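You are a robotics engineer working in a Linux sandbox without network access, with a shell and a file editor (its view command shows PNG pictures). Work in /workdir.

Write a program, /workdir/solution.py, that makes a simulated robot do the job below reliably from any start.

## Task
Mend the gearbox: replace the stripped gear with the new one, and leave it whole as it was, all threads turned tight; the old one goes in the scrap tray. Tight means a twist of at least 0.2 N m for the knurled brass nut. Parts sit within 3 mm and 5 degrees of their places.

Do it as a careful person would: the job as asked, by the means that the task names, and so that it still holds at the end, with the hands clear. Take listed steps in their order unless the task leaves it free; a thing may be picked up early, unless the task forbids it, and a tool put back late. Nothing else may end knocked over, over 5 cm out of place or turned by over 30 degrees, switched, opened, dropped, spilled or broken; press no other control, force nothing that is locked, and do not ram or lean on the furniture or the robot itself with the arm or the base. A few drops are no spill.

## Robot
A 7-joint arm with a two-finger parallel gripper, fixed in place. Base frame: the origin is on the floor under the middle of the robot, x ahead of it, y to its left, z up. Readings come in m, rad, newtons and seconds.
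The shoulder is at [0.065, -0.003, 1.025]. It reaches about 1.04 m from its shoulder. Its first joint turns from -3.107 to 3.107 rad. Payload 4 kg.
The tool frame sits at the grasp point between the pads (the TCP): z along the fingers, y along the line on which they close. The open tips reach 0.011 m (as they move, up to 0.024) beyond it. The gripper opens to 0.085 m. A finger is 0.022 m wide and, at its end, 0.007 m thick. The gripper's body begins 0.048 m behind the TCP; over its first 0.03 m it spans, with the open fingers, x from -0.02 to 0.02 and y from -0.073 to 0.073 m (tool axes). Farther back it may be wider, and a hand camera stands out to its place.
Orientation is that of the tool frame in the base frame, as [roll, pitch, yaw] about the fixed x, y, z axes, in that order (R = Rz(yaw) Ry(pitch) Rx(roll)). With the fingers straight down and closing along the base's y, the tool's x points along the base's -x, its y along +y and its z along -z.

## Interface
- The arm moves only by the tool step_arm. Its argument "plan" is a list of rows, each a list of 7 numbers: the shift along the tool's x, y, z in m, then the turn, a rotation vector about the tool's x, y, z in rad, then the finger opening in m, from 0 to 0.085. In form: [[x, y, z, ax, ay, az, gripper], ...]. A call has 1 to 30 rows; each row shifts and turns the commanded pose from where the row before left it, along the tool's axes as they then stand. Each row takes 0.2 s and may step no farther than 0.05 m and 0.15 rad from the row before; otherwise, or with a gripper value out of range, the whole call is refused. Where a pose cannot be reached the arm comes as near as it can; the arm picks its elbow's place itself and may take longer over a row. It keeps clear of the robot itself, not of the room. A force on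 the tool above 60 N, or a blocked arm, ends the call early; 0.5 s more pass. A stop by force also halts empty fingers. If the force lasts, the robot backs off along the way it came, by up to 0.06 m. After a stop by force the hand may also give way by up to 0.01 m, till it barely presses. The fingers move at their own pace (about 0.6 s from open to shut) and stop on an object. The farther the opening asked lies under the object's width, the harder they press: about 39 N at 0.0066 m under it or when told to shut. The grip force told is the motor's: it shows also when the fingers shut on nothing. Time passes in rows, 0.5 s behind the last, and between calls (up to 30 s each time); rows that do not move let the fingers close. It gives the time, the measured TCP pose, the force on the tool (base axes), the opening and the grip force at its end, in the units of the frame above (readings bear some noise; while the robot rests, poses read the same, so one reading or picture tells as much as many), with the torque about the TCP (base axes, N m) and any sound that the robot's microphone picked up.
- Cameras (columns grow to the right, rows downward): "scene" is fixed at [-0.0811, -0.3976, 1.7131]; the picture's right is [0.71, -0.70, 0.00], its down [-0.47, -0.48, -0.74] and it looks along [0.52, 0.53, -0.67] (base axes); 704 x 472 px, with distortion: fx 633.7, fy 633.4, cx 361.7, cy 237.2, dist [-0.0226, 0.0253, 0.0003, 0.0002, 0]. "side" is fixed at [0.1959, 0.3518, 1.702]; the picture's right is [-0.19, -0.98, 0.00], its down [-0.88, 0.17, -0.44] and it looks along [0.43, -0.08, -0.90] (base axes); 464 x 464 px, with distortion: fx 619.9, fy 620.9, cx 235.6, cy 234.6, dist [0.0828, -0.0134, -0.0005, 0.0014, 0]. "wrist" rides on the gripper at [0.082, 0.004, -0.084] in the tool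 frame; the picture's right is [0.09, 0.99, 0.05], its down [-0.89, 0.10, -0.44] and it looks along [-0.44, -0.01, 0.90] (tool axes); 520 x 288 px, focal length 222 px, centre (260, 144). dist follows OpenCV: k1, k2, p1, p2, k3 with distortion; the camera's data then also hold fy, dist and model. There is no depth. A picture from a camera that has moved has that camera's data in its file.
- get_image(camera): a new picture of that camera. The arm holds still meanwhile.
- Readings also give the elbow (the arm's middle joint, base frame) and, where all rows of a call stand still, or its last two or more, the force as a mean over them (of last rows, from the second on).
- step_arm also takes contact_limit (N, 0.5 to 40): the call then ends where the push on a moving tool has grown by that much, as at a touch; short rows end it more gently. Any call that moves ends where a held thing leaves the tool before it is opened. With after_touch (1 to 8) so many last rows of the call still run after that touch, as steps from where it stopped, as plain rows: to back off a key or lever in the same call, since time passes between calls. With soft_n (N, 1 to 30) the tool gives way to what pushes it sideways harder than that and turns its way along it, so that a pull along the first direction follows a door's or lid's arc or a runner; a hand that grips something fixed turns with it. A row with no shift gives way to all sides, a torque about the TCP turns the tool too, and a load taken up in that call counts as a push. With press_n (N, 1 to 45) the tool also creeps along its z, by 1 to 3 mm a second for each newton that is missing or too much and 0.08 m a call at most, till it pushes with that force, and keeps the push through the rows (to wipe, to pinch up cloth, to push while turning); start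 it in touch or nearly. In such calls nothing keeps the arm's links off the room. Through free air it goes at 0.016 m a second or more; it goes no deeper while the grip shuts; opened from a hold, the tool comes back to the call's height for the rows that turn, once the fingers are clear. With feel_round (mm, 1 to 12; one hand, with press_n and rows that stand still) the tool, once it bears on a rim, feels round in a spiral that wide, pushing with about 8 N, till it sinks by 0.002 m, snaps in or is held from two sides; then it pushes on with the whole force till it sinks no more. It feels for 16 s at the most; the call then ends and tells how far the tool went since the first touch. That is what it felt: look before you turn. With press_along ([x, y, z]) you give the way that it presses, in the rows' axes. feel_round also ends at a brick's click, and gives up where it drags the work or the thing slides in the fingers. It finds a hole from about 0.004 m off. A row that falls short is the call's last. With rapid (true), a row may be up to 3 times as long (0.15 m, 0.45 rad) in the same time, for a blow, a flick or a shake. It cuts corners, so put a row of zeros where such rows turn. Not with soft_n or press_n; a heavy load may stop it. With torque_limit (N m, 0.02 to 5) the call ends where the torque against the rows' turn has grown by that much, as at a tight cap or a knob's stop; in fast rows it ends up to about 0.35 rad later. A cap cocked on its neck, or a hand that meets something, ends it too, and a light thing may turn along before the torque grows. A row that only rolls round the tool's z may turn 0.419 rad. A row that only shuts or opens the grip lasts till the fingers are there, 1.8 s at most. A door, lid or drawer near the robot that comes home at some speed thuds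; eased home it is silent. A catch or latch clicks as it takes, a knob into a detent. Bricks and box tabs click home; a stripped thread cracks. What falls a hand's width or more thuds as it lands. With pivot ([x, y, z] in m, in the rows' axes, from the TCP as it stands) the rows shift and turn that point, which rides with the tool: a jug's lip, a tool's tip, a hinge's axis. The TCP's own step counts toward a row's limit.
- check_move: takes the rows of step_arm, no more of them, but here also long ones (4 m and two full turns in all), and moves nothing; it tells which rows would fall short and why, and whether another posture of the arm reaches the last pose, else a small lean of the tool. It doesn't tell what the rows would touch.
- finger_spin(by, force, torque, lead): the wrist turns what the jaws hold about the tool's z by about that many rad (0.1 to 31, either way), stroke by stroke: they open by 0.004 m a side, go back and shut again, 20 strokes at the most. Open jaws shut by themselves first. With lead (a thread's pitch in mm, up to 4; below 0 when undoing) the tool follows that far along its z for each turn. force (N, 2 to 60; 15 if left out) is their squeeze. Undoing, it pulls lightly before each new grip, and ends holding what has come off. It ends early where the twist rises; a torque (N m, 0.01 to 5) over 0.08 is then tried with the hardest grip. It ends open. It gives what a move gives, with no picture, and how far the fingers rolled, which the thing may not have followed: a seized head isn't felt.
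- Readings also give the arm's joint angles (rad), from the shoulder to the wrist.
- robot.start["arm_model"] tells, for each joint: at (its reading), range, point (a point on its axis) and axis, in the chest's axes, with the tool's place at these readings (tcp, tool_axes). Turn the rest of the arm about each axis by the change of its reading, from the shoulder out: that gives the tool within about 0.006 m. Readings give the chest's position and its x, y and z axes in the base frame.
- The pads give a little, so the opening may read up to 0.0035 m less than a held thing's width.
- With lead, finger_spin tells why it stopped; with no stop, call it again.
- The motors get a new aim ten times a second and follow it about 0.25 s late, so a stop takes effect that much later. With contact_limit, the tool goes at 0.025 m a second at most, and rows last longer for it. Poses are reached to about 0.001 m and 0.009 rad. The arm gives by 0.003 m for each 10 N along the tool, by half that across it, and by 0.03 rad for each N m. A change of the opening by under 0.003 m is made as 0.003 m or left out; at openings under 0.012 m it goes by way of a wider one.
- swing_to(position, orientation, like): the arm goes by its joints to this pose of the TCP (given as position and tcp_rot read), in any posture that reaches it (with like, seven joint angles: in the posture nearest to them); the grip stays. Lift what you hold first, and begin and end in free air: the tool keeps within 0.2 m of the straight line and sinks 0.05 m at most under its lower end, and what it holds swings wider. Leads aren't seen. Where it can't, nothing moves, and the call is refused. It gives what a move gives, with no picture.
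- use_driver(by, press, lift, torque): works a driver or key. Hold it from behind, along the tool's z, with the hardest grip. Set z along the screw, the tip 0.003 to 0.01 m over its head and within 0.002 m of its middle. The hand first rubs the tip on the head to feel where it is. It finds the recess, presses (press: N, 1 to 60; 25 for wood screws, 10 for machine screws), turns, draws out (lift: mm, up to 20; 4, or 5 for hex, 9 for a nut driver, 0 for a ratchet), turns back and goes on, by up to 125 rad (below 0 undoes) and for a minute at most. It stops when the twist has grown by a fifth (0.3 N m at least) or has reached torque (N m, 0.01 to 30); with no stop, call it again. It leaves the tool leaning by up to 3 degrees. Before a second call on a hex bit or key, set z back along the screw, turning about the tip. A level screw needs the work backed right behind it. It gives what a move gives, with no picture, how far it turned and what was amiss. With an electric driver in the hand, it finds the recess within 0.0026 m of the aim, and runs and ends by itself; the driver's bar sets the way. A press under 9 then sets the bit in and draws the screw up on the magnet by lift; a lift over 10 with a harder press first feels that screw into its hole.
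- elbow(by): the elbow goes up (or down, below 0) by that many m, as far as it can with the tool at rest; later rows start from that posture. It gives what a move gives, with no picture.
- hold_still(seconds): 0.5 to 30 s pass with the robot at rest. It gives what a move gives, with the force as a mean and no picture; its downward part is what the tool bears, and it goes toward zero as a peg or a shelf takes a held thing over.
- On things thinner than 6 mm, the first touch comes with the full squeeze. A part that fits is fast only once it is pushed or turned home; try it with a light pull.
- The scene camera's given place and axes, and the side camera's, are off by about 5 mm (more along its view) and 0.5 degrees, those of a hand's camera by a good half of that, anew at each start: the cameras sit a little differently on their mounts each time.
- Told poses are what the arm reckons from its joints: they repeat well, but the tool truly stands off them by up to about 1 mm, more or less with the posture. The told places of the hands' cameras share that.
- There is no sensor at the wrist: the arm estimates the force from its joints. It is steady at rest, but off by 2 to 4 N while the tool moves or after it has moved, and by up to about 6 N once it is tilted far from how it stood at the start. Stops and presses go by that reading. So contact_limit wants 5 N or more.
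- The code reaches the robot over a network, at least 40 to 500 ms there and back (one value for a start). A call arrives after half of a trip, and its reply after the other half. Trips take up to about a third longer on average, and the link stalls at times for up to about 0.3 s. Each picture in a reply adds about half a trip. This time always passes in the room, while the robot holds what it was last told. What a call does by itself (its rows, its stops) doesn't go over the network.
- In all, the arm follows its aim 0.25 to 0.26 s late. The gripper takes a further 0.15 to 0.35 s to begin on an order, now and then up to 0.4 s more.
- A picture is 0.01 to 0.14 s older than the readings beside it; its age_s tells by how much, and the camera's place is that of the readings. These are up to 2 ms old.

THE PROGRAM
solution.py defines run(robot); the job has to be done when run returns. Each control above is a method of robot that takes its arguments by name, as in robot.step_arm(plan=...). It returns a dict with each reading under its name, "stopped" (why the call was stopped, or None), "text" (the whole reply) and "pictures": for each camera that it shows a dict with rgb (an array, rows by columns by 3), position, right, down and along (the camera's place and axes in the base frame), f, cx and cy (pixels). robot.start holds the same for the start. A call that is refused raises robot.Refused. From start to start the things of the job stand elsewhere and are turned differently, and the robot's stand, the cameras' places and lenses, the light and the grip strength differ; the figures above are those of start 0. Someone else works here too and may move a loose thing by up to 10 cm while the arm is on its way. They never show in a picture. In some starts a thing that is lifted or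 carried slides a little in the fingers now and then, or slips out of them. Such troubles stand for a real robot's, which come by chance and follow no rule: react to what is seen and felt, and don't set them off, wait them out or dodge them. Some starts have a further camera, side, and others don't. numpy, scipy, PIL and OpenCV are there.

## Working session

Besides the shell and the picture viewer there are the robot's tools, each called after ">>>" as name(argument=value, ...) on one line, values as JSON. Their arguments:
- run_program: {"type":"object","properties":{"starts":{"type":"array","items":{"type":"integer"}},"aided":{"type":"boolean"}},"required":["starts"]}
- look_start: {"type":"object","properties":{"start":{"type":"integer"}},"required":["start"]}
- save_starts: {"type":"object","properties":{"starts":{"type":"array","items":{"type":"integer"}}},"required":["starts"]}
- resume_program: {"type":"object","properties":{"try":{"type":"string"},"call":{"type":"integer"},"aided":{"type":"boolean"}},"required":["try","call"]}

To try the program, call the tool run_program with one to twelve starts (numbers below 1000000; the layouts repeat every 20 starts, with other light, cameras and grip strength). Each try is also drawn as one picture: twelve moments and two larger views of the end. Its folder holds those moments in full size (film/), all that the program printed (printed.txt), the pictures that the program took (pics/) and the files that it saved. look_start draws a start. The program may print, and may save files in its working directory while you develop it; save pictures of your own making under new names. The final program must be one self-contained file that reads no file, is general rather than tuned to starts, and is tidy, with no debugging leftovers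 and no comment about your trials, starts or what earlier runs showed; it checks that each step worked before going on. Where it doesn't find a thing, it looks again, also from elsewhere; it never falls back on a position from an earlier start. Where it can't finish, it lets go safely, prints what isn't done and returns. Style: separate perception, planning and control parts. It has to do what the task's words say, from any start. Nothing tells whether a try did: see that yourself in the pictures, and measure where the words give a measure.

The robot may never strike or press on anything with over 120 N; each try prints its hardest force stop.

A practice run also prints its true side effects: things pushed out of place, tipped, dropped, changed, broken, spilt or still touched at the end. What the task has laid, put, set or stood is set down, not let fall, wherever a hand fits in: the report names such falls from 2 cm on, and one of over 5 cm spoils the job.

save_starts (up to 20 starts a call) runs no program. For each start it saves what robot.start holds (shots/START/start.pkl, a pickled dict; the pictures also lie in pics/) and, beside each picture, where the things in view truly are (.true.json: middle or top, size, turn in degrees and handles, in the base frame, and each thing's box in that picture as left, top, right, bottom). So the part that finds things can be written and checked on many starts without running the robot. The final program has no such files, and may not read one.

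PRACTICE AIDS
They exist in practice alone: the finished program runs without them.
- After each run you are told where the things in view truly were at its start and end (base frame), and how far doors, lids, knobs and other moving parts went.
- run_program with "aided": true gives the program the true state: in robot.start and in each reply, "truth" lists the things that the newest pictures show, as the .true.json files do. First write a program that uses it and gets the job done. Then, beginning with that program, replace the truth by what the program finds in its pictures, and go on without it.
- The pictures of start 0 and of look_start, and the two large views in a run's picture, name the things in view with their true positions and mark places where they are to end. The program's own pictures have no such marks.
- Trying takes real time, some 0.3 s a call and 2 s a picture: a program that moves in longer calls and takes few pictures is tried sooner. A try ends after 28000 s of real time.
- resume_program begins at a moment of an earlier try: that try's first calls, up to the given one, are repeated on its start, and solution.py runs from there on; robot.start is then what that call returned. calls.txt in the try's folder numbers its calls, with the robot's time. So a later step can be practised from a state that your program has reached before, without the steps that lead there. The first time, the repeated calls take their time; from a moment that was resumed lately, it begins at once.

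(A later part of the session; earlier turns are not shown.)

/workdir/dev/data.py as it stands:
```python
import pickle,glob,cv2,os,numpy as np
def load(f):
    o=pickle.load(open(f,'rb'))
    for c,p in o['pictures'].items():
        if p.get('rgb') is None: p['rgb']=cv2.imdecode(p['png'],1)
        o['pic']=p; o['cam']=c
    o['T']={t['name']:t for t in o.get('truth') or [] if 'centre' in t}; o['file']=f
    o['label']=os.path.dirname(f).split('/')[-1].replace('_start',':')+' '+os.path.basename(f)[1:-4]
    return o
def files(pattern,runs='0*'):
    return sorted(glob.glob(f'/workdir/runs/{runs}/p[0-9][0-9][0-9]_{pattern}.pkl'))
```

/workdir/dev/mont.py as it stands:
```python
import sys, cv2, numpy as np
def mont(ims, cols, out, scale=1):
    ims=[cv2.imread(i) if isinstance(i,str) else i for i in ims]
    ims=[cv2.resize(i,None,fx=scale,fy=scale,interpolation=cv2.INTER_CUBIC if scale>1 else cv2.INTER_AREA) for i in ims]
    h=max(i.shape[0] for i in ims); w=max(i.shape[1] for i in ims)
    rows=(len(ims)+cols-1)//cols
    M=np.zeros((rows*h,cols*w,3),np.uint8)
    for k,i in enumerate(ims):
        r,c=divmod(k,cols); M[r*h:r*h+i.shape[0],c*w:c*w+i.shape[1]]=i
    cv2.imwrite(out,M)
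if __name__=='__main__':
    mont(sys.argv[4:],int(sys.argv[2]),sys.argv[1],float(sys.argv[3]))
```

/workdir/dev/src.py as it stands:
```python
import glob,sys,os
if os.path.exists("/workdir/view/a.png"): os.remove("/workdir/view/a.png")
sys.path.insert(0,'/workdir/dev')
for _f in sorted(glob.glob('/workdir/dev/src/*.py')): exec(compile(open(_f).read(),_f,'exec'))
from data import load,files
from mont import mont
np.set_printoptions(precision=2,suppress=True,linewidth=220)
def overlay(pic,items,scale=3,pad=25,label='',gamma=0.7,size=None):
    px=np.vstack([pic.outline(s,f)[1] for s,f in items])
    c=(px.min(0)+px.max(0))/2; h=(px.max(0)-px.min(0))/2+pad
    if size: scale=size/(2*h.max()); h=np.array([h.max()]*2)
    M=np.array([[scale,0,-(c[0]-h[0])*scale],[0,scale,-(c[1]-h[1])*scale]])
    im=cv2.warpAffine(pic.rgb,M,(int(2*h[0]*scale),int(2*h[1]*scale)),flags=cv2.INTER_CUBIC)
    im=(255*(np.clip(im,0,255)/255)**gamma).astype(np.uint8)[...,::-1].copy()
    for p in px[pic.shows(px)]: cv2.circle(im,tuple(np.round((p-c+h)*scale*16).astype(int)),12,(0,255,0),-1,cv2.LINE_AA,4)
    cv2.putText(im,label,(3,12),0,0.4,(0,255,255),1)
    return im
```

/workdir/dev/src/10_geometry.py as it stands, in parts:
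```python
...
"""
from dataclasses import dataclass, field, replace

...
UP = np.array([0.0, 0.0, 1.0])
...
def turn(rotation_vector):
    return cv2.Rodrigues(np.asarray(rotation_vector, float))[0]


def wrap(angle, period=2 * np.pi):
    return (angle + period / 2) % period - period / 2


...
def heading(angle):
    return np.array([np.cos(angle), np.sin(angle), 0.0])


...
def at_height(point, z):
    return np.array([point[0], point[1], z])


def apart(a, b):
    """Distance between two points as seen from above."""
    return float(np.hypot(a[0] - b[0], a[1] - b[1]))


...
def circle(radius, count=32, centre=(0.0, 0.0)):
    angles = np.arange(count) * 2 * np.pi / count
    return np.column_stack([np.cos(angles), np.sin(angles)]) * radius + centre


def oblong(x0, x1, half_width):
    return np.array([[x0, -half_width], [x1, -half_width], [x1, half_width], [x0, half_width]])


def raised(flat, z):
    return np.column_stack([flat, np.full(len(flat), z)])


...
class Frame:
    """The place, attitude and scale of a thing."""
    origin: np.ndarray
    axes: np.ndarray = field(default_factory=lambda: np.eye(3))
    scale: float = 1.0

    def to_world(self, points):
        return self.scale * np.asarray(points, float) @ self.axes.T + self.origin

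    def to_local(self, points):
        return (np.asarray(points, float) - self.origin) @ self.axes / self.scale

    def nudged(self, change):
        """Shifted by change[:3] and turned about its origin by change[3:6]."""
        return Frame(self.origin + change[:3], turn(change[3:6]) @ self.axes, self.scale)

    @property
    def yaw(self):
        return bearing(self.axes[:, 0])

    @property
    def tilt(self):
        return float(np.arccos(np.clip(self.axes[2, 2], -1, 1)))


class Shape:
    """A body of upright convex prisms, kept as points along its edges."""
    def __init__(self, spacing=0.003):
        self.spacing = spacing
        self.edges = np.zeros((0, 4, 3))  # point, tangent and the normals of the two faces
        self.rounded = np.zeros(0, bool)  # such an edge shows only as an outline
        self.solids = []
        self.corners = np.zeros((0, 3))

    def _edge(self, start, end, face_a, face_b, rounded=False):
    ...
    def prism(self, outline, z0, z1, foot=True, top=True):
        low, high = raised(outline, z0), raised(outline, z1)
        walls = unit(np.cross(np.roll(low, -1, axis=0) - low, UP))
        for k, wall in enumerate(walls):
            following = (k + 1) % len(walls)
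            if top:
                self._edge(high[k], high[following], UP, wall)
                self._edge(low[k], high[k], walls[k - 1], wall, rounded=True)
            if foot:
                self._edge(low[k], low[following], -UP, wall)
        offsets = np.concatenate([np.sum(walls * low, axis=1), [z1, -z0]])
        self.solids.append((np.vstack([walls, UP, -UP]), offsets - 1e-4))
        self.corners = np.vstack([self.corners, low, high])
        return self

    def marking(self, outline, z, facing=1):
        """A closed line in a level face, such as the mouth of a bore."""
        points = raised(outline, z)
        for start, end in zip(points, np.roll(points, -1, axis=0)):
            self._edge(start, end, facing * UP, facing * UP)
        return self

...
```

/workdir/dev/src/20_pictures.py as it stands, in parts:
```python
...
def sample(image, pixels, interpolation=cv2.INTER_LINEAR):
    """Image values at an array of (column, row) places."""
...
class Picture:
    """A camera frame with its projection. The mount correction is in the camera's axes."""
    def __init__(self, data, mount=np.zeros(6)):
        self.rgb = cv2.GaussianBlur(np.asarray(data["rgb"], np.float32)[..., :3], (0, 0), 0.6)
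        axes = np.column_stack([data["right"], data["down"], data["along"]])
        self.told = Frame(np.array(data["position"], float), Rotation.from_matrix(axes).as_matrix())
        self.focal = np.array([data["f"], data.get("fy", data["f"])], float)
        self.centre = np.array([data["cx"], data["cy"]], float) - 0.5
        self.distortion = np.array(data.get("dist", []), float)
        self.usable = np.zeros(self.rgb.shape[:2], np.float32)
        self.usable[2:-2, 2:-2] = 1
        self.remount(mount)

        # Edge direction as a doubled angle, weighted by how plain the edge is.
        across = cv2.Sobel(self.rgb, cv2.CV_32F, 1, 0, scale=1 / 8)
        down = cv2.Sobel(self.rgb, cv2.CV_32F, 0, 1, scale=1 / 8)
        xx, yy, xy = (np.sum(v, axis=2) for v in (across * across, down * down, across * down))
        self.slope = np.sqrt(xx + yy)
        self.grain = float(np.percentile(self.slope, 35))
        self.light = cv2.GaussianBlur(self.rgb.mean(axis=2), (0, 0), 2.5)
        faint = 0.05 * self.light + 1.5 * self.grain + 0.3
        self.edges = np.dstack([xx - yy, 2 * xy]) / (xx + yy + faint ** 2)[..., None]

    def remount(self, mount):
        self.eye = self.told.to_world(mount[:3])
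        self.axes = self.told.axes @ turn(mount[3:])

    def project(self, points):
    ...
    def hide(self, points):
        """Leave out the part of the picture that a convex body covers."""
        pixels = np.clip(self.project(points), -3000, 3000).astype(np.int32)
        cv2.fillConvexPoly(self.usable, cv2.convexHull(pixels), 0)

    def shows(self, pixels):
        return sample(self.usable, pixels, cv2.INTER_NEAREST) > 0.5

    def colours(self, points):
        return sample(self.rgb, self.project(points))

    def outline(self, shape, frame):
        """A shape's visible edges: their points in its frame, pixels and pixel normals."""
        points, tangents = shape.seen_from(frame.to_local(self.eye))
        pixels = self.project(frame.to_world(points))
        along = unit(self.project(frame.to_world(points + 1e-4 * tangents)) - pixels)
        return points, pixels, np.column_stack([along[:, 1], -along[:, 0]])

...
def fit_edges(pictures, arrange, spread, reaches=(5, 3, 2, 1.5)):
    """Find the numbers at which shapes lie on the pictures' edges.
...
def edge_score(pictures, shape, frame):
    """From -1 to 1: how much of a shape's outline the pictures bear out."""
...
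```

View /workdir/view/a.png

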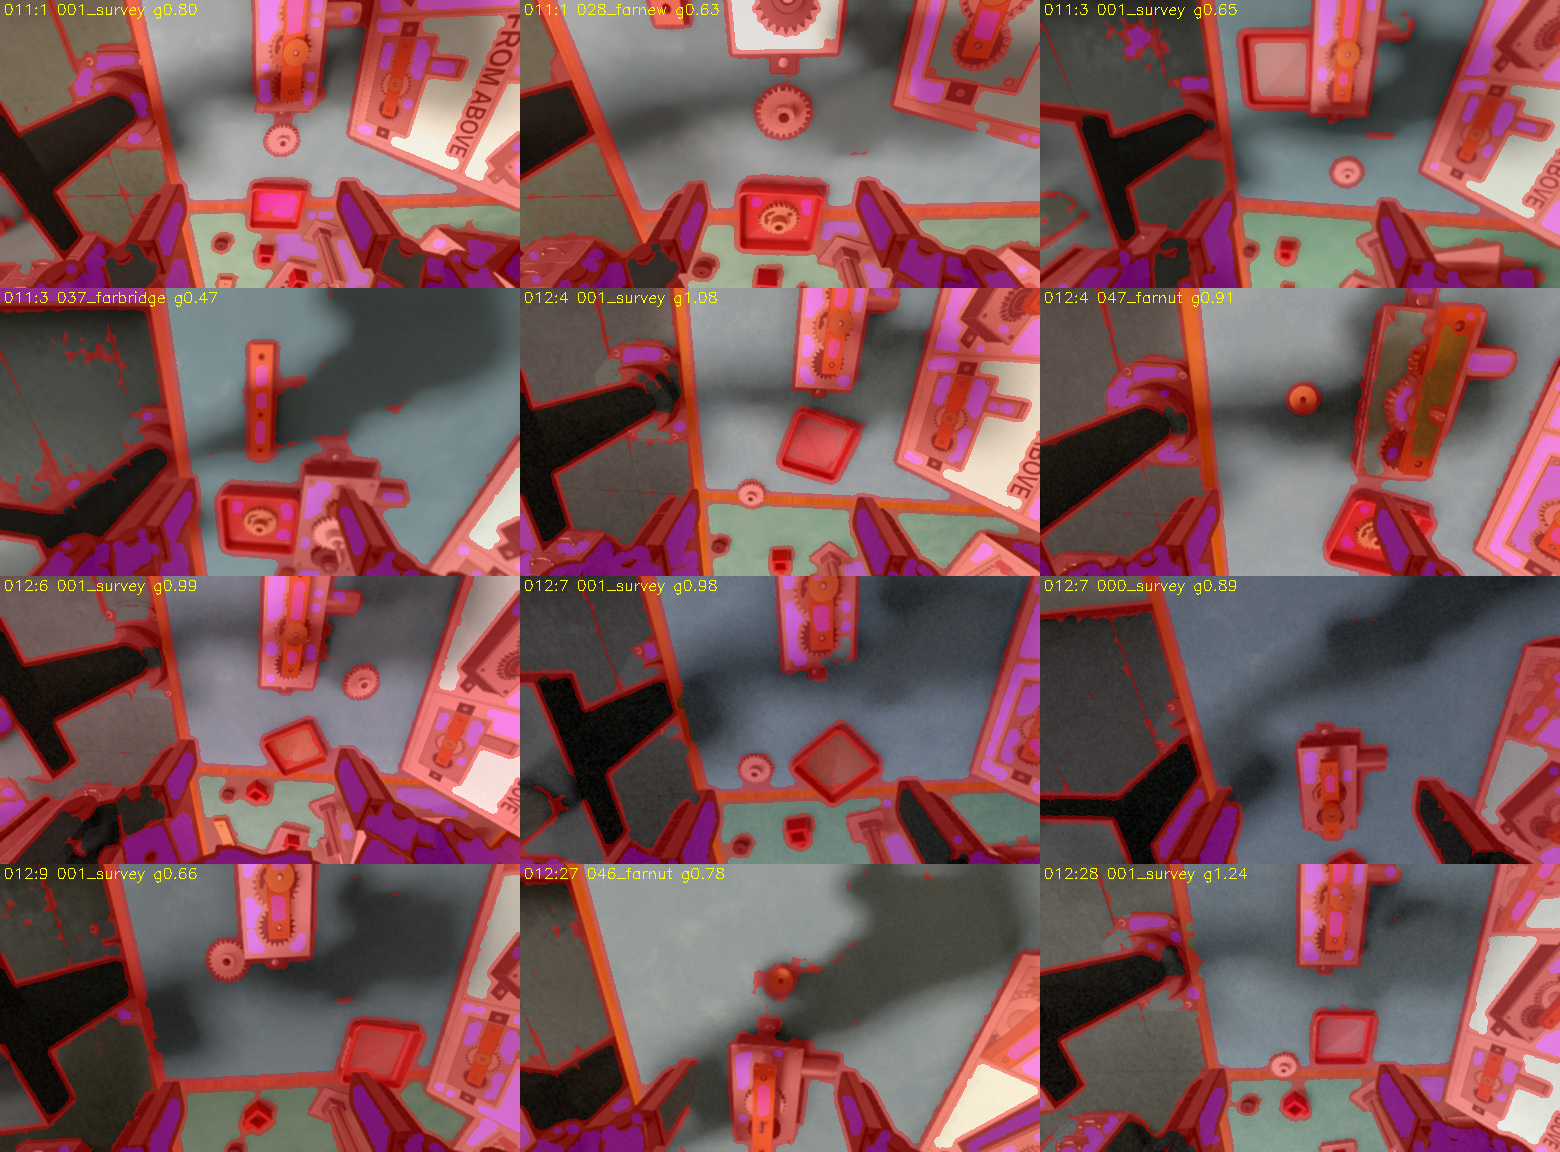

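```bash
cd /workdir/dev && cat > t_col.py <<'EOF'
from src import *
import pickle,collections
cal=pickle.load(open('cal.pkl','rb'))
R=collections.defaultdict(list)
spec={'new gear':(0.015,-0.001),'stripped gear':(0.015,-0.001),'knurled brass nut':(0.008,0.007),'scrap tray':(0.035,-0.005),'bearing bridge':None}
for r,c in cal.items():
  print(r[4:],'r=%.2f'%apart(c['S'],[.06,0]),end='; ')
  for tag,names in [('survey',['new gear','scrap tray','bearing bridge','knurled brass nut']),('scene',['new gear','scrap tray','bearing bridge']),('cal',['bearing bridge','knurled brass nut']),('*arnew',['new gear']),('newin',['new gear']),('oldgear',['stripped gear']),('leftold',['stripped gear','scrap tray']),('*arnut',['knurled brass nut']),('overnut',['knurled brass nut']),('*arbridge',['bearing bridge'])]:
    for f in files(tag,r)[:1 if tag=='scene' else 4]:
        o=load(f); p=Picture(o['pic'],c['mount'] if o['cam']=='wrist' else np.zeros(6))
        for n in names:
            if n not in o['T'] or o['cam']!='wrist': continue
            t=o['T'][n]; ce=np.array(t['centre'])
            pts=ce+raised(circle(spec[n][0]),spec[n][1]) if spec[n] else ce+np.outer(np.linspace(-.045,.045,20),heading(np.radians(t['yaw'])))+[0,0,.005]
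            px=p.project(pts)
            if not p.shows(px).all() or px[:,1].max()>215: continue
            rr,g,b=np.median(p.colours(pts),0); R[n].append([(rr-b)/(rr+b+10),(g-b)/max(rr-b,1),(rr+g+b)/3,(rr+g+b)/3/np.median(p.light)])
print()
for n,v in R.items(): print(n,len(v)); print(np.percentile(v,[0,3,25,50,75,97,100],axis=0).T)
st=pickle.load(open('../runs/011_start1/start.pkl','rb')); print(st['arm_model']); print(st['chest position'],list(st.keys()))
EOF
python3 t_col.py; cd ../runs; for r in 011_start{1,2,3} 012_start{4,5,8,20,27,28}; do echo $r $(grep REL $r/log.txt | awk '{$1="";$2="";NF--;print}' | tr -d '\n' | sed 's/  */ /g;s/\[ /[/g;s/ \]/]/g'); done | cut -c1-620
```

```text
start1 r=0.63; start2 r=0.52; start3 r=0.67; start20 r=0.58; start27 r=0.58; start28 r=0.65; start29 r=0.55; start4 r=0.67; start5 r=0.64; start6 r=0.65; start7 r=0.58; start8 r=0.65; start9 r=0.55; 
new gear 50
[[  0.     0.01   0.05   0.08   0.14   0.19   0.21]
 [ -1.22   0.12   0.52   0.58   0.78   1.36   1.6 ]
 [ 55.3   84.74 124.66 148.38 208.55 244.3  248.53]
 [  0.93   1.2    1.66   2.2    2.66   3.4    3.59]]
knurled brass nut 91
[[  0.45   0.49   0.53   0.58   0.62   0.77   0.82]
 [  0.49   0.54   0.58   0.6    0.63   0.71   0.76]
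 [ 11.25  16.45  29.5   44.32  73.63 128.12 166.19]
 [  0.17   0.23   0.37   0.5    0.8    1.54   2.2 ]]
bearing bridge 71
[[  0.44   0.52   0.6    0.69   0.76   0.85   0.87]
 [  0.29   0.3    0.35   0.37   0.42   0.52   0.55]
 [ 20.88  28.78  48.58  67.47  85.88 121.95 158.74]
 [  0.34   0.38   0.65   0.85   1.08   2.5    2.86]]
stripped gear 24
[[  0.21   0.21   0.31   0.34   0.4    0.46   0.47]
 [  0.29   0.41   0.56   0.61   0.64   0.79   0.8 ]
 [ 32.65  37.93  55.47  77.56  97.4  140.98 155.14]
 [  0.61   0.63   0.77   0.92   1.21   1.71   1.73]]
scrap tray 25
[[  0.27   0.29   0.42   0.52   0.59   0.69   0.84]
 [ -0.1   -0.09   0.02   0.08   0.14   0.21   0.23]
 [ 47.62  47.98  66.47  76.29  96.77 119.55 119.79]
 [  0.67   0.7    0.79   1.02   1.34   1.94   1.98]]
{'at': [0.81385, 0.26354, -0.00436, 1.52455, -0.00035, 1.35333, 2.32391], 'range': [[-3.05433, 3.05433], [-2.19911, 2.19911], [-3.05433, 3.05433], [0.03491, 2.53073], [-3.05433, 3.05433], [-2.04204, 2.04204], [-3.05433, 3.05433]], 'point': [[0.06, 0.0, -0.1284], [0.0639, -0.0037, 0.0], [0.1062, 0.0318, 0.2031], [0.1391, 0.076, 0.4062], [0.2736, 0.2289, 0.3613], [0.3442, 0.3045, 0.3385], [0.3439, 0.3049, 0.171]], 'axis': [[0.0, 0.0, 1.0], [-0.727, 0.6867, 0.0], [-0.1789, -0.1894, -0.9655], [-0.7298, 0.6836, 0.0011], [-0.6674, -0.7128, 0.2155], [-0.7298, 0.6837, 0.0015], [0.0009, -0.0012, 1.0]], 'slides': [False, False, False, False, False, False, False], 'tcp': [0.3438, 0.305, 0.029], 'tool_axes': [[-1.0, -0.0003, 0.0009], [-0.0003, 1.0, 0.0012], [-0.0009, 0.0012, -1.0]]}
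[0.0001, -0.0, 1.0249] ['stopped', 'text', 'time_s', 'position', 'tcp_rot', 'wrist_force', 'moment', 'gripper_width', 'grip_force', 'joint angles', 'elbow', 'chest position', 'chest axes', 'truth', 'pictures', 'arm_model']
011_start1 carry [0.6 0.5 22.3] 1 down [-0.1 -0.1 22.9] 1 lift [7.2 0.5 18.] 0 carry [7.1 -0.2 18.1] 0 down [7.4 -0.2 18.7] 0 lift [-0.9 -0.1 25.4] 0 carry [-0.7 0.1 24.9] 0 down [-0.6 0. 24.8] 0 grip [0.8 -0.1 25.6] 0 lift [0.6 0.2 25.4] 0 carry [0.6 -0.4 25.4] 0 in [0.9 0.1 25.6] 1 grip [8. 0. 20.4] 0 lift [8. -0.2 21.3] 0 carry [8.1 0.7 20.6] 0 in [8.1 0.3 21.5] 0 grip [-0.1 0.6 18.4] 0 lift [-0.2 0.6 18.5] 0 carry [-0.1 -0.2 18.4] 0 in [0.4 -0.3 18.8] 0
011_start2 carry [-1.1 0. 22.4] 1 down [-0.1 0. 22.9] 1 lift [7.7 -0.1 21.5] 0 carry [8.5 -0.3 21.1] 0 down [7.9 -0.6 20.3] 0 lift [0.1 -0.2 25.1] 0 carry [1. -0.2 25.5] 0 down [0.3 -0.7 25.4] 0 grip [0.5 -0.4 25.6] 0 lift [0.4 -0.2 25.4] 0 carry [1.8 0.4 25.2] 0 in [0.1 0.2 25.5] 0 grip [8. 0.1 20.5] 0 lift [8.5 -0.1 21.] 0 carry [8.2 -0.4 20.5] 0 in [8. 0.3 22.5] 0 grip [-0.9 0.2 18.9] 0 lift [-0.1 0.1 19.] 0 carry [-1.4 -0.7 18.5] 0 in [-1. 0.2 18.2] 0
011_start3 carry [0.3 0.9 20.1] 1 down [0.4 0.2 20.6] 1 lift [6.8 0.6 19.8] 0 carry [7.3 -0.4 19.2] 0 down [6.8 -0.5 19.] 0 lift [-0.7 -0.2 24.6] 0 carry [-0.4 -0.1 24.8] 0 down [-0.6 -0. 25.2] 0 grip [-0. 0.1 24.8] 0 lift [0.1 0.3 24.8] 0 carry [0.5 -0. 25.2] 0 in [0.3 -0.3 25.] 0
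012_start4 carry [-0.8 -0.3 20.5] 1 down [-0.9 -0.5 20.8] 1 lift [7.8 -0.7 19.7] 0 carry [7.2 -0.7 18.9] 0 down [7.7 -0.5 19.3] 0 lift [1.1 0.2 24.3] 0 carry [1.1 -0.4 23.9] 0 down [1.2 0.2 23.9] 0 grip [0.3 -0.1 24.6] 0 lift [-0.1 -0.6 24.8] 0 carry [0.1 -0.1 24.7] 0 in [-0. -0.5 25.2] 1 grip [7.6 0.2 20.] 0 lift [7.6 -0. 20.2] 0 carry [7.3 -0.3 21.] 0 in [7.9 -0.4 20.9] 0 grip [-0.5 -0. 18.8] 0 lift [-0.6 -0.1 19.1] 0 carry [-0.2 0.2 18.4] 0 in [-0.2 -0.2 19.2] 0
012_start5 carry [0.5 -0. 18.9] 1 down [0.5 -0.3 19.] 1 lift [7. 0.3 20.4] 0 carry [7.6 0.5 19.9] 0 down [7.2 0.1 20.6] 0 lift [0.1 -0.1 24.1] 0 carry [0.9 0.5 23.7] 0 down [0.5 -0.3 23.] 0 grip [0.2 0.4 24.9] 0 lift [0.3 0.5 24.9] 0 carry [-0.1 -0. 25.8] 0 in [-0.2 -0.1 25.] 0 grip [7.4 0.2 21.2] 0 lift [7.2 -0.2 20.6] 0 carry [7.9 -0.2 21.2] 0 in [7.4 -0.6 21.] 0 grip [0.5 0.1 18.4] 0 lift [-0. -0.2 18.9] 0 carry [-0.3 -0.5 18.4] 0 in [-0.1 0.5 18.4] 0
012_start8 carry [1.7 -0.7 20.6] 1 down [0.8 0.3 21.3] 1 lift [7.9 -0.2 20.6] 0 carry [7.6 0.6 20.3] 0 down [7.6 0. 20.8] 0 lift [-0.2 0. 24.2] 0 carry [-0.3 -0.1 23.5] 0 down [-0. 1. 23.] 0 grip [-0.3 0.6 25.2] 0 lift [-0.1 0.7 25.6] 0 carry [0. 0.1 25.2] 0 in [-0.3 -0.4 25.3] 0 grip [7.2 0.1 20.5] 0 lift [6.8 0.2 21.4] 0 carry [7. -0.2 21.] 0 in [6.9 -0.2 21.1] 0 grip [0.3 0.3 18.2] 0 lift [-0.2 0.3 18.7] 0 carry [-0.2 -0.4 18.5] 0 in [-0.4 -0.5 18.4] 0
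012_start20 carry [-0.2 0.4 20.7] 1 down [0.9 -0.1 20.9] 1 lift [7.6 -0.5 20.3] 1 carry [7.8 -0.1 18.4] 1 down [7.7 -0.1 19.8] 1 lift [0.4 -0.5 24.9] 0 carry [1.1 -0.5 24.8] 0 down [1.6 0.3 25.2] 0 grip [0.8 0. 25.1] 0 lift [0.7 0.1 25.4] 0 carry [0.8 -0.3 24.2] 0 in [0.2 -0.3 24.7] 0 grip [7.9 -0.5 20.5] 0 lift [7.5 -0.7 20.3] 0 carry [7.8 -0.1 19.9] 0 in [8.4 0.3 20.7] 0 grip [0.4 -0.3 17.8] 0 lift [-0.2 0.3 18.2] 0 carry [0. -0.5 18.4] 0 in [-0.4 -0.6 18.] 0
012_start27 carry [-0.4 -0.5 21.1] 0 down [-0.8 -0.3 32.8] 0 lift [7.7 0.3 19.1] 0 carry [7.9 0.8 18.9] 0 down [8.1 0.2 18.9] 0 lift [0.4 0.3 24.2] 0 carry [1.8 0.2 25.2] 0 down [0.3 0.5 25.1] 0 grip [-0. 0.2 24.1] 0 lift [-0. 0.5 24.1] 0 carry [0.2 0.2 24.3] 0 in [-0.1 -0.4 24.5] 1 grip [7.9 0.3 20.8] 0 lift [8.2 -0.2 21.6] 0 carry [7.1 -0.2 21.8] 0 in [7.1 -0.2 21.8] 0 grip [-0.4 0.1 18.4] 0 lift [-0.7 -0.1 18.9] 0 carry [0.3 0.2 18.8] 0 in [-0.3 -0.1 18.9] 0
012_start28 carry [-0.1 -1. 20.6] 1 down [-1.3 -0.1 20.7] 1 lift [8.1 0.1 20.4] 0 carry [7.8 0.1 19.8] 0 down [7.9 -0.1 19.2] 0 lift [-0.1 -0.8 25.2] 0 carry [-0.1 -1. 24.5] 0 down [-0.6 -0.6 24.2] 0 grip [-0.4 -0.9 24.7] 0 lift [-0.6 -0.8 25.5] 0 carry [-0.9 -0.7 25.2] 0 in [-0.8 -0.2 25.1] 0 grip [7.6 -1. 21.8] 0 lift [7.7 -0.5 21.5] 0 carry [7.2 -0.5 21.6] 0 in [8.2 -0.6 21.8] 0 grip [0.2 -0.5 18.8] 0 lift [0. -0.6 19.3] 0 carry [0.4 -0.3 19.3] 0 in [0.6 -0.2 18.8] 0
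```

```bash
cd /workdir/dev && python3 - <<'EOF'
s=open('src/10_geometry.py').read()
s=s.replace('''    @property
    def yaw(self):''','''    def shifted(self, by):
        return replace(self, origin=self.origin + by)

    def carrying(self, local):
        """Where a frame that is given in this one stands."""
        return Frame(self.origin + self.axes @ local.origin, self.axes @ local.axes, local.scale)

    def within(self, outer):
        """This frame as it is seen from another one."""
        return Frame((self.origin - outer.origin) @ outer.axes, outer.axes.T @ self.axes, self.scale)

    @property
    def yaw(self):''')
s=s.replace('''        self.solids = []
        self.corners = np.zeros((0, 3))
''','''        self.solids = []  # each prism's planes
        self.hulls = []  # each prism's corners

    @property
    def corners(self):
        return np.vstack(self.hulls)
''').replace('''        self.corners = np.vstack([self.corners, low, high])
''','''        self.hulls.append(np.vstack([low, high]))
''')
s=s.replace('''def wrap(angle''','''def turn_between(start, end):
    """The rotation vector that takes one set of axes to another."""
    return Rotation.from_matrix(end @ start.T).as_rotvec()


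def wrap(angle''')
s=s.replace('''def raised(flat, z):
    return np.column_stack([flat, np.full(len(flat), z)])
''','''def rounded_square(half_side, radius):
    corner = circle(radius, 8) @ turn(np.pi / 8 * UP)[:2, :2]
    return corner + np.sign(corner) * (half_side - corner.max())


def raised(flat, z):
    return np.column_stack([flat, np.full(len(flat), z)])


def grid(*steps):
    return np.stack(np.meshgrid(*steps, indexing="ij"), axis=-1)
''')
open('src/10_geometry.py','w').write(s)
EOF
cat > src/12_parts.py <<'EOF'
@dataclass(frozen=True)
class Hold:
    """A place on a part's z axis where the pads can take it."""
    height: float
    width: float
    closing: int = None  # the part's axis along which the fingers close; None for any diameter
    floor: float = -np.inf  # the fingers have to stay above this height on the part


@dataclass(frozen=True, eq=False)
class Part:
    """A loose thing. Its frame sits in the middle of its main body."""
    name: str
    shape: Shape
    half: tuple  # half the main body's length, width and height
    hue: float  # from 0 for red to 1 for yellow; None for white
    period: float = 0.0  # the turn after which it looks the same; 0 if it is round
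    holds: tuple = ()
    seat: tuple = None  # its place in the gearbox's frame


GEAR_SHAPE = (Shape().prism(circle(0.02125, 40), -0.0044, 0.0044)
              .prism(circle(0.0095, 20), 0.0044, 0.0153, foot=False)
              .marking(circle(0.005, 20), 0.0153).marking(circle(0.005, 20), -0.0044, -1))
GEAR_HOLDS = (Hold(0.010, 0.019, floor=0.0044), Hold(0.0, 0.048))
NUT_SHAPE = (Shape().prism(circle(0.01225), -0.0046, 0.0046)
             .prism(circle(0.006, 16), -0.0098, -0.0046, top=False)
             .marking(circle(0.0031, 16), 0.0046).marking(circle(0.0031, 16), -0.0098, -1))
BRIDGE_SHAPE = Shape(0.004).prism(oblong(-0.061, 0.061, 0.0105), -0.005, 0.005)
for hole, face in product((-0.0505, 0.0076, 0.0505), (1, -1)):
    BRIDGE_SHAPE.marking(circle(0.0034, 12, (hole, 0)), 0.005 * face, face)
TRAY_SHAPE = Shape(0.005).prism(rounded_square(0.048, 0.011), -0.011, 0.011)

NEW_GEAR = Part("new gear", GEAR_SHAPE, (0.0245, 0.0245, 0.0044), hue=None,
                holds=GEAR_HOLDS, seat=(0, 0, -0.0262))
OLD_GEAR = replace(NEW_GEAR, name="stripped gear", hue=0.6)
NUT = Part("brass nut", NUT_SHAPE, (0.0125, 0.0125, 0.0046), hue=0.66,
           holds=(Hold(0.0, 0.0245),), seat=(0, 0, 0.0098))
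BRIDGE = Part("bearing bridge", BRIDGE_SHAPE, (0.061, 0.0105, 0.005), hue=0.38, period=2 * np.pi,
              holds=(Hold(0.0, 0.021, closing=1), Hold(0.0, 0.010, closing=2)),
              seat=(-0.0076, 0, -0.005))
TRAY = Part("scrap tray", TRAY_SHAPE, (0.048, 0.048, 0.011), hue=0.06, period=np.pi / 2)
TRAY_FLOOR = -0.007

# The gearbox's frame sits on the stud, level with the bridge's top; x points to the output gear.
TABLE_LEVEL, PLATE_LEVEL, THREAD_TOP, STUD_TIP = -0.0623, -0.0322, 0.006, 0.012
PLATE_OUTLINE = oblong(-0.0713, 0.0771, 0.0387)
PLATE = Shape().marking(PLATE_OUTLINE, PLATE_LEVEL)
HOUSING = (Shape(1).prism(PLATE_OUTLINE, TABLE_LEVEL, PLATE_LEVEL)
           .prism(oblong(-0.090, 0.096, 0.012), TABLE_LEVEL, -0.054)  # lugs
           .prism(oblong(-0.047, -0.024, 0.044) + (0, 0.044), TABLE_LEVEL, -0.034)  # motor
           .prism(circle(0.014, 12, (-0.0351, 0)), PLATE_LEVEL, -0.022)  # pinion
           .prism(circle(0.021, 12, (0.0429, 0)), PLATE_LEVEL, -0.022)  # output gear
           .prism(circle(0.009, 12, (0.0429, 0)), PLATE_LEVEL, -0.011)
           .prism(circle(0.004, 8, (0.0429, 0)), PLATE_LEVEL, 0)  # posts
           .prism(circle(0.005, 8, (-0.0581, 0)), PLATE_LEVEL, 0)
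           .prism(circle(0.004, 8), PLATE_LEVEL, STUD_TIP))

FINGERS_DOWN = np.diag([-1.0, 1.0, -1.0])
WIDE_OPEN = 0.085
PAD_HALF_WIDTH = 0.011


def attitude(yaw, lean=(0, 0, 0)):
    """The tool's axes: fingers down, turned by yaw and then leant by a rotation vector."""
    return turn(lean) @ turn(yaw * UP) @ FINGERS_DOWN


def tip_reach(opening):
    """How far the fingertips stand beyond the TCP."""
    return 0.0241 - 0.0131 * (max(opening, 0) / WIDE_OPEN) ** 2.4


def finger_blocks(opening):
    """The fingers and their links in the tool's frame, as blocks of 2 x 2 x 2 corners."""
    tip, inner = tip_reach(opening), opening / 2
    sections = [(tip, PAD_HALF_WIDTH, inner, inner + 0.007),
                (tip - 0.012, PAD_HALF_WIDTH, inner, inner + 0.009),
                (tip - 0.038, 0.012, inner, inner + 0.018),
                (tip - 0.045, 0.020, inner, inner + 0.031),
                (-0.075, 0.020, 0.005, 0.073)]
    return [np.array([[[(x, side * y, z) for x in (-half, half)] for y in span]
                      for z, half, *span in pair])
            for pair in zip(sections, sections[1:]) for side in (1, -1)]


EOF
sed -i 's/^from dataclasses import dataclass, field, replace/from dataclasses import dataclass, field, replace\nfrom itertools import product/' src/10_geometry.py
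cat > src/22_finding.py <<'EOF'
# ======================================================================================
# Perception: finding the parts
# ======================================================================================

FOUND, CERTAIN = 0.33, 0.5  # ratings from which a match is believed, and not looked into further


def tint(part, picture, rgb):
    """How much like a part's colour some of a picture's colours are."""
    red, green, blue = np.moveaxis(rgb, -1, 0)
    warmth = (red - blue) / (red + blue + 10)
    if part.hue is None:
        brightness = np.log((green + 5) / (picture.usual_light + 5))
        return np.clip(0.5 + brightness / 1.2, 0, 1.5) * np.clip((0.34 - warmth) / 0.12, 0, 1)
    hue = (green - blue) / np.maximum(red - blue, 1)
    alike = np.clip((warmth - 0.12) / 0.25, 0, 1) * np.exp(-((hue - part.hue) / 0.27) ** 2)
    return np.maximum(alike, 0.8 * (red > 243) * (part is NUT))  # brass glints white


def rating(part, pictures, place):
    """How well a part at that place explains the pictures, by its edges and its colour."""
    face = place.to_world(raised(circle(0.6) * part.half[:2], 0))
    tints = np.concatenate([tint(part, picture, picture.colours(face))
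                            [picture.shows(picture.project(face))] for picture in pictures])
    colour = np.clip(tints.mean() / 0.35, 0, 1) if tints.size else 0.8
    return edge_score(pictures, part.shape, place) * colour


def colour_spots(part, pictures, middle, radius, levels, count):
    """The places where a patch of the part's colour and size stands out, best first."""
    length, width, height = part.half
    cell = max(width / 6, radius / 130)
    steps = np.arange(-radius, radius, cell)
    stretch = np.array([length - width, 0])
    rim = circle(1, 8)
    inside = np.linspace(-1, 1, 5)[:, None] * stretch
    around = rim * (1.5 * width + 0.004) + np.sign(rim.round(6)) * stretch
    tints = [tint(part, picture, picture.rgb).astype(np.float32) for picture in pictures]

    def probe(image, offset, yaw):
        cells = np.round(turn(yaw * UP)[:2, :2] @ offset / cell).astype(int)
        return np.roll(image, -cells, axis=(0, 1))

    spots = []
    for level in levels:
        points = grid(middle[0] + steps, middle[1] + steps, [level + height])[:, :, 0]
        pixels = [picture.project(points) for picture in pictures]
        shown = np.array([picture.shows(at) for picture, at in zip(pictures, pixels)])
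        views = shown.sum(axis=0)
        seen = sum(shown * [sample(*pair) for pair in zip(tints, pixels)]) / (views + 0.3)
        seen = cv2.GaussianBlur(seen.astype(np.float32), (0, 0), 0.45 * width / cell)
        for yaw in np.arange(0, np.pi, np.pi / 16) if stretch.any() else [0.0]:
            core = np.mean([probe(seen, offset, yaw) for offset in inside], axis=0)
            merit = np.mean([np.sqrt(np.clip(core - probe(seen, offset, yaw), 0, 1))
                             for offset in around], axis=0)
            peaks = np.argwhere((merit == cv2.dilate(merit, np.ones((9, 9)))) & (merit > 0.25))
            spots += [(merit[i, j], points[i, j] - height * UP, yaw) for i, j in peaks]
    chosen = []
    for _, point, yaw in sorted(spots, key=lambda spot: -spot[0]):
        if len(chosen) < count and all(apart(point, other.origin) > length for other in chosen):
            chosen.append(Frame(point, turn(yaw * UP)))
    return chosen


def best_shift(part, pictures, place, shifts):
    """The shift of a place, out of many, at which the part's outline agrees best."""
    agreement, count = np.zeros(len(shifts)), 1
    for picture in pictures:
        points, pixels, normals = picture.outline(part.shape, place)
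        moved = picture.project(place.to_world(points) + 1e-3 * np.eye(3)[:, None])
        tried = pixels + np.tensordot(shifts, (moved - pixels) * 1e3, axes=1)
        agreement += picture.agreement(tried, normals).sum(axis=1)
        count += len(pixels)
    return agreement.max() / count, place.shifted(shifts[agreement.argmax()])


def shifts_within(sideways, upward=0.0):
    across = np.linspace(-sideways, sideways, 15)
    return grid(across, across, np.arange(-upward, upward + 1e-6, 0.003)).reshape(-1, 3)


def refined(part, pictures, place, free=True):
    """A place fitted to the edges; if it is not free, it keeps its height and tilt."""
    spread = [0.004, 0.004, 0.004 * free, 0.15 * free, 0.15 * free, 0.1, 0.04 * (part is TRAY)]

    def arrange(change):
        return [(part.shape, replace(place.nudged(change), scale=place.scale + change[6]))]

    return arrange(fit_edges(pictures, arrange, spread, (3, 2, 2, 1.5)))[0][1]


def lying_on(part, place, level):
    return place.shifted((level - place.to_world(part.shape.corners)[:, 2].min()) * UP)


def ways_to_lie(part, spot, tumbled):
    """Attitudes to try for a part at a spot of its colour."""
    if part is TRAY:
        return [turn(yaw * UP) for yaw in np.arange(0, part.period, 0.06)]
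    if part is BRIDGE:
        yaws = np.add.outer([0, np.pi], np.linspace(-0.12, 0.12, 7)).ravel()
        leans = [(0, 0)] + [(0, np.pi / 2), (0.25, 0), (-0.25, 0), (0.5, 0), (-0.5, 0)] * tumbled
        return [Rotation.from_euler("ZYX", [spot.yaw + yaw, *lean]).as_matrix()
                for yaw, lean in product(yaws, leans)]
    tilted = product(np.radians([35, 62, 90, 118, 145]), np.arange(12) * np.pi / 6)
    return [turn(tilt * heading(side))
            for tilt, side in [(0, 0), (np.pi, 0)] + list(tilted) * tumbled]


def showing(pictures, place):
    return [picture for picture in pictures if picture.shows(picture.project(place.origin))]


def best_match(part, pictures, middle, radius, table, scale, tumbled):
    """The rating and place of a part that lies flat on the table, or anyhow if it has tumbled."""
    rest = lying_on(part, Frame(middle, scale=scale), table).origin[2]
    levels = rest + np.arange(0, 0.075 if tumbled else 0.001, 0.008)
    shifts = shifts_within(0.005 + 0.08 * part.half[0], 0.009 * tumbled)
    matches = [(0.0, None)]
    for spot in colour_spots(part, pictures, middle, radius, levels, 3 if tumbled else 8):
        views = showing(pictures, spot)
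        guesses = [Frame(spot.origin, axes, scale) for axes in ways_to_lie(part, spot, tumbled)]
        if not tumbled:
            guesses = [lying_on(part, guess, table) for guess in guesses]
        tried = [best_shift(part, views, guess, shifts) for guess in guesses if views]
        for _, guess in sorted(tried, key=lambda pair: -pair[0])[:4 if tumbled else 2]:
            place = refined(part, views, guess, free=tumbled)
            matches.append((rating(part, views, place) * (0.85 if len(views) < 2 else 1), place))
    return max(matches, key=lambda match: match[0])


def locate(part, pictures, middle, radius, bench, fallen=False):
    """Where a part lies within a radius, or None."""
    search = (part, pictures, middle, radius, bench.table, bench.gearbox.scale)
    score, place = best_match(*search, tumbled=False)
    if part is not TRAY and (fallen or score < CERTAIN):
        other_score, other = best_match(*search, tumbled=True)
        if other_score > max(score, FOUND) + 0.06:
            return other
    return place if score > FOUND else None


def lies_at(part, pictures, place):
    """Whether the pictures show the part at that very place."""
    views = showing(pictures, place)
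    if len(views) < 2:
        return False
    seen = refined(part, views, best_shift(part, views, place, shifts_within(0.004, 0.009))[1])
    off = seen.within(place)
    return (rating(part, views, seen) > FOUND and apart(seen.origin, place.origin) < 0.002
            and abs(off.origin[2]) < 0.003 and off.tilt * part.half[0] < 0.003)


def tracked(part, picture, place):
    """A place made exact by a close picture, or None if the part has left it."""
    _, guess = best_shift(part, [picture], place, shifts_within(0.005))
    seen = refined(part, [picture], guess, free=False)
    still = apart(seen.origin, place.origin) < 0.003 + 0.04 * part.half[1]
    return seen if still and rating(part, [picture], seen) > FOUND else None


def shift_in_hand(part, picture, tool, place):
    """How far a held part seems to lie off its place along the pads, or None if it is not seen."""
    along = tool.axes[:, 0]
    _, guess = best_shift(part, [picture], place, np.arange(-0.008, 0.008, 0.0004)[:, None] * along)

    def arrange(change):
        return [(part.shape, guess.shifted(tool.axes[:, :2] @ change))]

    seen = arrange(fit_edges([picture], arrange, [0.002, 0.0005], (2, 1.5)))[0][1]
    return (seen.origin - place.origin) @ along if edge_score([picture], part.shape, seen) > 0.2 else None


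def seat_of(part, gearbox):
    return replace(gearbox, origin=gearbox.to_world(part.seat))


def fit_gearbox(pictures, gearbox, nut_top=None):
    """The closed gearbox's frame, the wrist camera's mount correction and the fit's rating."""
    def frame(change):
        return Frame(gearbox.origin + change[6:9], turn((gearbox.yaw + change[9]) * UP),
                     gearbox.scale + change[10])

    def arrange(change):
        for picture in pictures:
            picture.remount(change[:6])
        box = frame(change)
        nut = seat_of(NUT, box).shifted(change[11] * UP)
        if nut_top is not None:
            nut = replace(nut, origin=at_height(nut.origin, nut_top - NUT.half[2] * box.scale))
        return [(PLATE, box), (BRIDGE.shape, seat_of(BRIDGE, box)), (NUT.shape, nut)]

    spread = [0.003] * 3 + [0.006] * 3 + [0.01] * 3 + [0.05, 0.03, 0.001]
    change = fit_edges(pictures, arrange, spread, (7, 5, 3, 2, 1.5))
    score = min(edge_score(pictures, *item) for item in arrange(change)[:2])
    return frame(change), change[:6], score


def find_gearbox(pictures, middle, levels):
    """The closed gearbox's frame, from wrist pictures taken at several places, or None."""
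    fits = [(None, None, CERTAIN - 0.05)]
    for spot in colour_spots(BRIDGE, pictures, middle, 0.3, levels, 3):
        views = showing(pictures, spot)
        if len(views) < 2:
            continue
        tried = [best_shift(BRIDGE, views, Frame(spot.origin, axes), shifts_within(0.012, 0.012))
                 for axes in ways_to_lie(BRIDGE, spot, tumbled=False)]
        bridge = max(tried, key=lambda pair: pair[0])[1]
        for end in (bridge, replace(bridge, axes=turn(np.pi * UP) @ bridge.axes)):
            fits.append(fit_gearbox(views, end.shifted(-end.axes @ BRIDGE.seat)))
    return max(fits, key=lambda fit: fit[2])[0]


EOF
python3 - <<'EOF'
s=open('src/20_pictures.py').read()
s=s.replace('''        self.slope = np.sqrt(xx + yy)
        self.grain = float(np.percentile(self.slope, 35))
        self.light = cv2.GaussianBlur(self.rgb.mean(axis=2), (0, 0), 2.5)
        faint = 0.05 * self.light + 1.5 * self.grain + 0.3
''','''        self.light = cv2.GaussianBlur(self.rgb.mean(axis=2), (0, 0), 2.5)
        self.usual_light = float(np.median(self.light))
        grain = float(np.sqrt(np.percentile(xx + yy, 35)))
        faint = 0.05 * self.light + 1.5 * grain + 0.3
''')
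open('src/20_pictures.py','w').write(s)
EOF
cat >> src.py <<'EOF'
import pickle,time,types
def cal(): return pickle.load(open('/workdir/dev/cal.pkl','rb'))
def tool_of(r): return Frame(np.array(r['position']),Rotation.from_euler('xyz',r['tcp_rot']).as_matrix())
def wrist(o,mount=np.zeros(6)):
    p=Picture(o['pic'],mount); t=tool_of(o['reading'])
    for b in finger_blocks(o['reading']['gripper_width']): p.hide(t.to_world(b.reshape(-1,3)))
    return p
NAMES={NUT:'knurled brass nut',BRIDGE:'bearing bridge',OLD_GEAR:'stripped gear',NEW_GEAR:'new gear',TRAY:'scrap tray'}
EOF
cat > t_box.py <<'EOF'
from src import *
for r,c in cal().items():
    st=pickle.load(open(f'../runs/{r}/start.pkl','rb')); t=time.time()
    pics=[Picture(p) for k,p in st['pictures'].items() if k!='wrist']
    levels=np.arange(0.62,0.93,0.02)
    sp=colour_spots(BRIDGE,pics,np.array([0.5,0.1,0]),0.6,levels,3); t1=time.time()-t; t=time.time()
    ws=[wrist(load(f)) for f in files('survey',r)]
    g=find_gearbox(ws,sp[0].origin,np.arange(0.62,0.93,0.012))
    print(r[4:],len(pics),'z0 %.2f'%st['position'][2],'%.1fs'%t1,*[np.round((s.origin-c['S'])*100).astype(int) for s in sp],'%.1fs'%(time.time()-t),None if g is None else ((g.origin-c['S'])*1e3,round(g.yaw-c['Y'],3),round(fit_gearbox(ws,g)[2],2)))
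EOF
python3 t_box.py
```

```text
Traceback (most recent call last):
  File "/workdir/dev/t_box.py", line 8, in <module>
    g=find_gearbox(ws,sp[0].origin,np.arange(0.62,0.93,0.012))
  File "/workdir/dev/src/22_finding.py", line 203, in find_gearbox
    views = showing(pictures, spot)
  File "/workdir/dev/src/22_finding.py", line 111, in showing
    return [picture for picture in pictures if picture.shows(picture.project(place.origin))]
                                               ~~~~~~~~~~~~~^^^^^^^^^^^^^^^^^^^^^^^^^^^^^^^
  File "/workdir/dev/src/20_pictures.py", line 60, in shows
    return sample(self.usable, pixels, cv2.INTER_NEAREST) > 0.5
           ~~~~~~^^^^^^^^^^^^^^^^^^^^^^^^^^^^^^^^^^^^^^^^
  File "/workdir/dev/src/20_pictures.py", line 11, in sample
    return values.reshape(*pixels.shape[:-1], *image.shape[2:])
           ~~~~~~~~~~~~~~^^^^^^^^^^^^^^^^^^^^^^^^^^^^^^^^^^^^^^
TypeError: reshape() takes exactly 1 argument (0 given)
```

```bash
cd /workdir/dev && sed -i 's/return values.reshape(\*pixels.shape\[:-1\], \*image.shape\[2:\])/return values.reshape(pixels.shape[:-1] + image.shape[2:])/' src/20_pictures.py && python3 t_box.py
```

```text
start1 2 z0 1.05 0.6s [ 41 -26   4] [ 45 -38   2] [13 -4 -4] 0.8s None
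start2 2 z0 1.08 0.6s [56 -7 -5] [ 29 -22  -1] [ 50 -12   1] 0.8s None
start3 2 z0 1.12 0.6s [0 0 0] [ 41 -30 -18] [19 -8  0] 1.6s (array([ 2.41, -3.82,  0.22]), 0.001, np.float64(0.66))
start20 2 z0 1.12 0.6s [22  5  2] [19 -8 -4] [ 0  1 -2] 1.0s (array([ 3.75, -0.48,  0.7 ]), -0.004, np.float64(0.58))
start27 2 z0 1.05 0.6s [54 -6 -7] [ 0  0 -1] [28  1  1] 0.7s None
start28 2 z0 1.02 0.6s [ 1  1 -3] [ 25 -28  -1] [ 28 -12   1] 1.0s (array([ 1.94, 10.75, -4.43]), 3.146, np.float64(0.58))
start29 2 z0 1.02 0.6s [1 1 0] [-2 -7  8] [ 23 -25   2] 1.3s (array([-0.67,  1.5 , -3.6 ]), -0.001, np.float64(0.69))
start4 2 z0 1.05 0.6s [ 0  0 -2] [44 25  8] [ 16 -10   0] 1.3s (array([ 3.83,  0.43, -2.49]), 0.0, np.float64(0.61))
start5 2 z0 1.03 0.6s [ 0  1 -2] [23 13 -6] [ 35   1 -18] 1.0s (array([ 1.29, -2.05, -0.12]), 0.001, np.float64(0.63))
start6 2 z0 1.05 0.6s [23 13 -4] [ 0  1 -2] [-13 -28  -6] 1.0s (array([-2.43,  0.59, -0.22]), 0.002, np.float64(0.62))
start7 2 z0 1.02 0.6s [ 54 -35  -1] [ 40  -1 -17] [ 28 -13  -5] 0.8s None
start8 2 z0 1.08 0.6s [ 26 -26  -1] [-12  42 -19] [ 0  1 -1] 1.3s (array([  2.72, -16.67, -16.59]), -0.001, np.float64(0.53))
start9 2 z0 1.04 0.6s [ 39 -11 -16] [30 -9  2] [ 24 -24   0] 0.7s None
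```

```bash
cd /workdir/dev && python3 - <<'EOF'
import re
s=open('src/22_finding.py').read()
s=s.replace('''def best_shift(part, pictures, place, shifts):
    """The shift of a place, out of many, at which the part's outline agrees best."""''','''def best_shift(shape, pictures, place, shifts):
    """The agreement and the place, out of many shifted ones, at which an outline agrees best."""''').replace("picture.outline(part.shape, place)","picture.outline(shape, place)")
s=s.replace("best_shift(part, ","best_shift(part.shape, ")
a=s.index("def find_gearbox")
s=s[:a]+'''def find_gearbox(pictures, middle, radius, levels):
    """The closed gearbox's frame, from wrist pictures taken at several places, or None."""
    fits = [(None, None, CERTAIN)]
    for spot in colour_spots(BRIDGE, pictures, middle, radius, levels, 4):
        views = showing(pictures, spot)
        if len(views) < 2:
            continue
        tried = [best_shift(BRIDGE.shape, views, Frame(spot.origin, turn(yaw * UP)),
                            shifts_within(0.012, 0.012))
                 for yaw in spot.yaw + np.linspace(-0.12, 0.12, 7)]
        bridge = max(tried, key=lambda pair: pair[0])[1]
        for axes in (bridge.axes, turn(np.pi * UP) @ bridge.axes):
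            guess = Frame(bridge.origin - axes @ BRIDGE.seat, axes)
            _, guess = best_shift(CLOSED_GEARBOX, views, guess, shifts_within(0.016, 0.021))
            fits.append(fit_gearbox([copy(view) for view in views], guess))
    return max(fits, key=lambda fit: fit[2])[0]


'''
s=s.replace('''    score = min(edge_score(pictures, *item) for item in arrange(change)[:2])
    return frame(change), change[:6], score''','''    arrange(change)
    return frame(change), change[:6], edge_score(pictures, CLOSED_GEARBOX, frame(change))''')
s=s.replace('''    def frame(change):
        return Frame(gearbox''','''    pictures = [copy(picture) for picture in pictures]

    def frame(change):
        return Frame(gearbox''').replace("fit_gearbox([copy(view) for view in views], guess)","fit_gearbox(views, guess)")
open('src/22_finding.py','w').write(s)
s=open('src/12_parts.py').read()
s=s.replace('''HOUSING = (''','''CLOSED_GEARBOX = (Shape(0.007).marking(PLATE_OUTLINE, PLATE_LEVEL)
                  .prism(oblong(-0.0686, 0.0534, 0.0105), -0.010, 0)
                  .prism(circle(0.01225), 0.0058, 0.015)
                  .marking(circle(0.0034, 10, (0.0429, 0)), 0)
                  .marking(circle(0.0034, 10, (-0.0581, 0)), 0))
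HOUSING = (''')
open('src/12_parts.py','w').write(s)
s=open('src/10_geometry.py').read()
s=s.replace("from dataclasses","from copy import copy\nfrom dataclasses",1)
open('src/10_geometry.py','w').write(s)
EOF
cat > t_box.py <<'EOF'
from src import *
import src
_f=src.fit_gearbox; L=[]
def spy(*a): r=_f(*a); L.append(r[2]); return r
src.fit_gearbox=spy
for r,c in cal().items():
    out=[r[4:]]
    for ws,rad,lv in (([wrist(load(f)) for f in files('survey',r)],0.3,np.arange(0.62,0.93,0.012)),([wrist(load(f)) for f in files('cal',r)],0.12,c['S'][2]+np.arange(-.03,.03,.005))):
        t=time.time(); L.clear(); g=find_gearbox(ws,c['S']+[.05,-.04,0] if rad>.2 else c['S'],rad,lv)
        out+=['%.1fs'%(time.time()-t),None if g is None else ((g.origin-c['S'])*1e3).round(1),g and round(g.yaw-c['Y'],3),np.sort(L)[::-1][:3]]
    print(*out)
EOF
python3 t_box.py
```

```text
start1 1.1s [ 3.  -6.2 -4.8] -0.0 [0.74 0.51] 2.5s [ 3.2 -2.  -4.4] 0.0 [0.55 0.4  0.15]
start2 1.0s None None [0.15 0.12] 2.3s [ 0.  -0.   0.1] -0.0 [0.75 0.5  0.11]
start3 1.3s [ 2.5 -3.8  0.2] 0.001 [0.77 0.54 0.3 ] 1.7s [ 0.  -0.   0.6] 0.0 [0.72 0.51 0.15]
start20 1.0s [ 3.8 -0.4  0.7] -0.004 [0.7  0.54] 1.6s [ 0.  -0.   0.7] -0.0 [0.76 0.53 0.11]
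start27 1.0s [-0.8 -1.5 -3.3] 0.001 [0.76 0.56] 2.2s [ 0.  -0.  -2.8] 0.0 [0.73 0.49 0.12]
start28 1.3s [ 1.8 -4.1 -4.2] 0.003 [0.74 0.56 0.18] 2.2s [ 0.   0.  -3.9] 0.0 [0.77 0.5  0.11]
start29 1.2s [-0.6  1.4 -3.6] -0.001 [0.81 0.58 0.17] 2.3s [ 0.  -0.  -3.5] -0.0 [0.78 0.53 0.14]
start4 1.3s [ 4.  -0.3 -3.2] 0.0 [0.75 0.47 0.28] 1.8s [ 0.   0.  -1.6] 0.0 [0.73 0.47 0.09]
start5 1.0s [  1.8 -10.2  -9.8] -0.0 [0.62 0.45] 2.3s [-0.  -0.   1.9] -0.0 [0.81 0.53 0.09]
start6 1.0s [-2.5  0.6 -0.2] 0.002 [0.73 0.52] 2.3s [ 0.  -0.   0.7] -0.0 [0.78 0.54 0.11]
start7 1.2s [-0.1  4.1  1.3] 0.002 [0.7  0.47 0.16] 2.0s [ 0.  -0.   1.7] 0.0 [0.7  0.48 0.15]
start8 1.5s [ 0.9 -3.9 -5.1] 0.002 [0.69 0.49 0.2 ] 2.0s [-0.   0.  -4.6] 0.0 [0.77 0.42 0.12]
start9 1.1s [-2.   0.9 -1.3] 0.0 [0.77 0.48] 2.1s [ 0.  -0.  -1.2] 0.0 [0.77 0.5  0.21]
```

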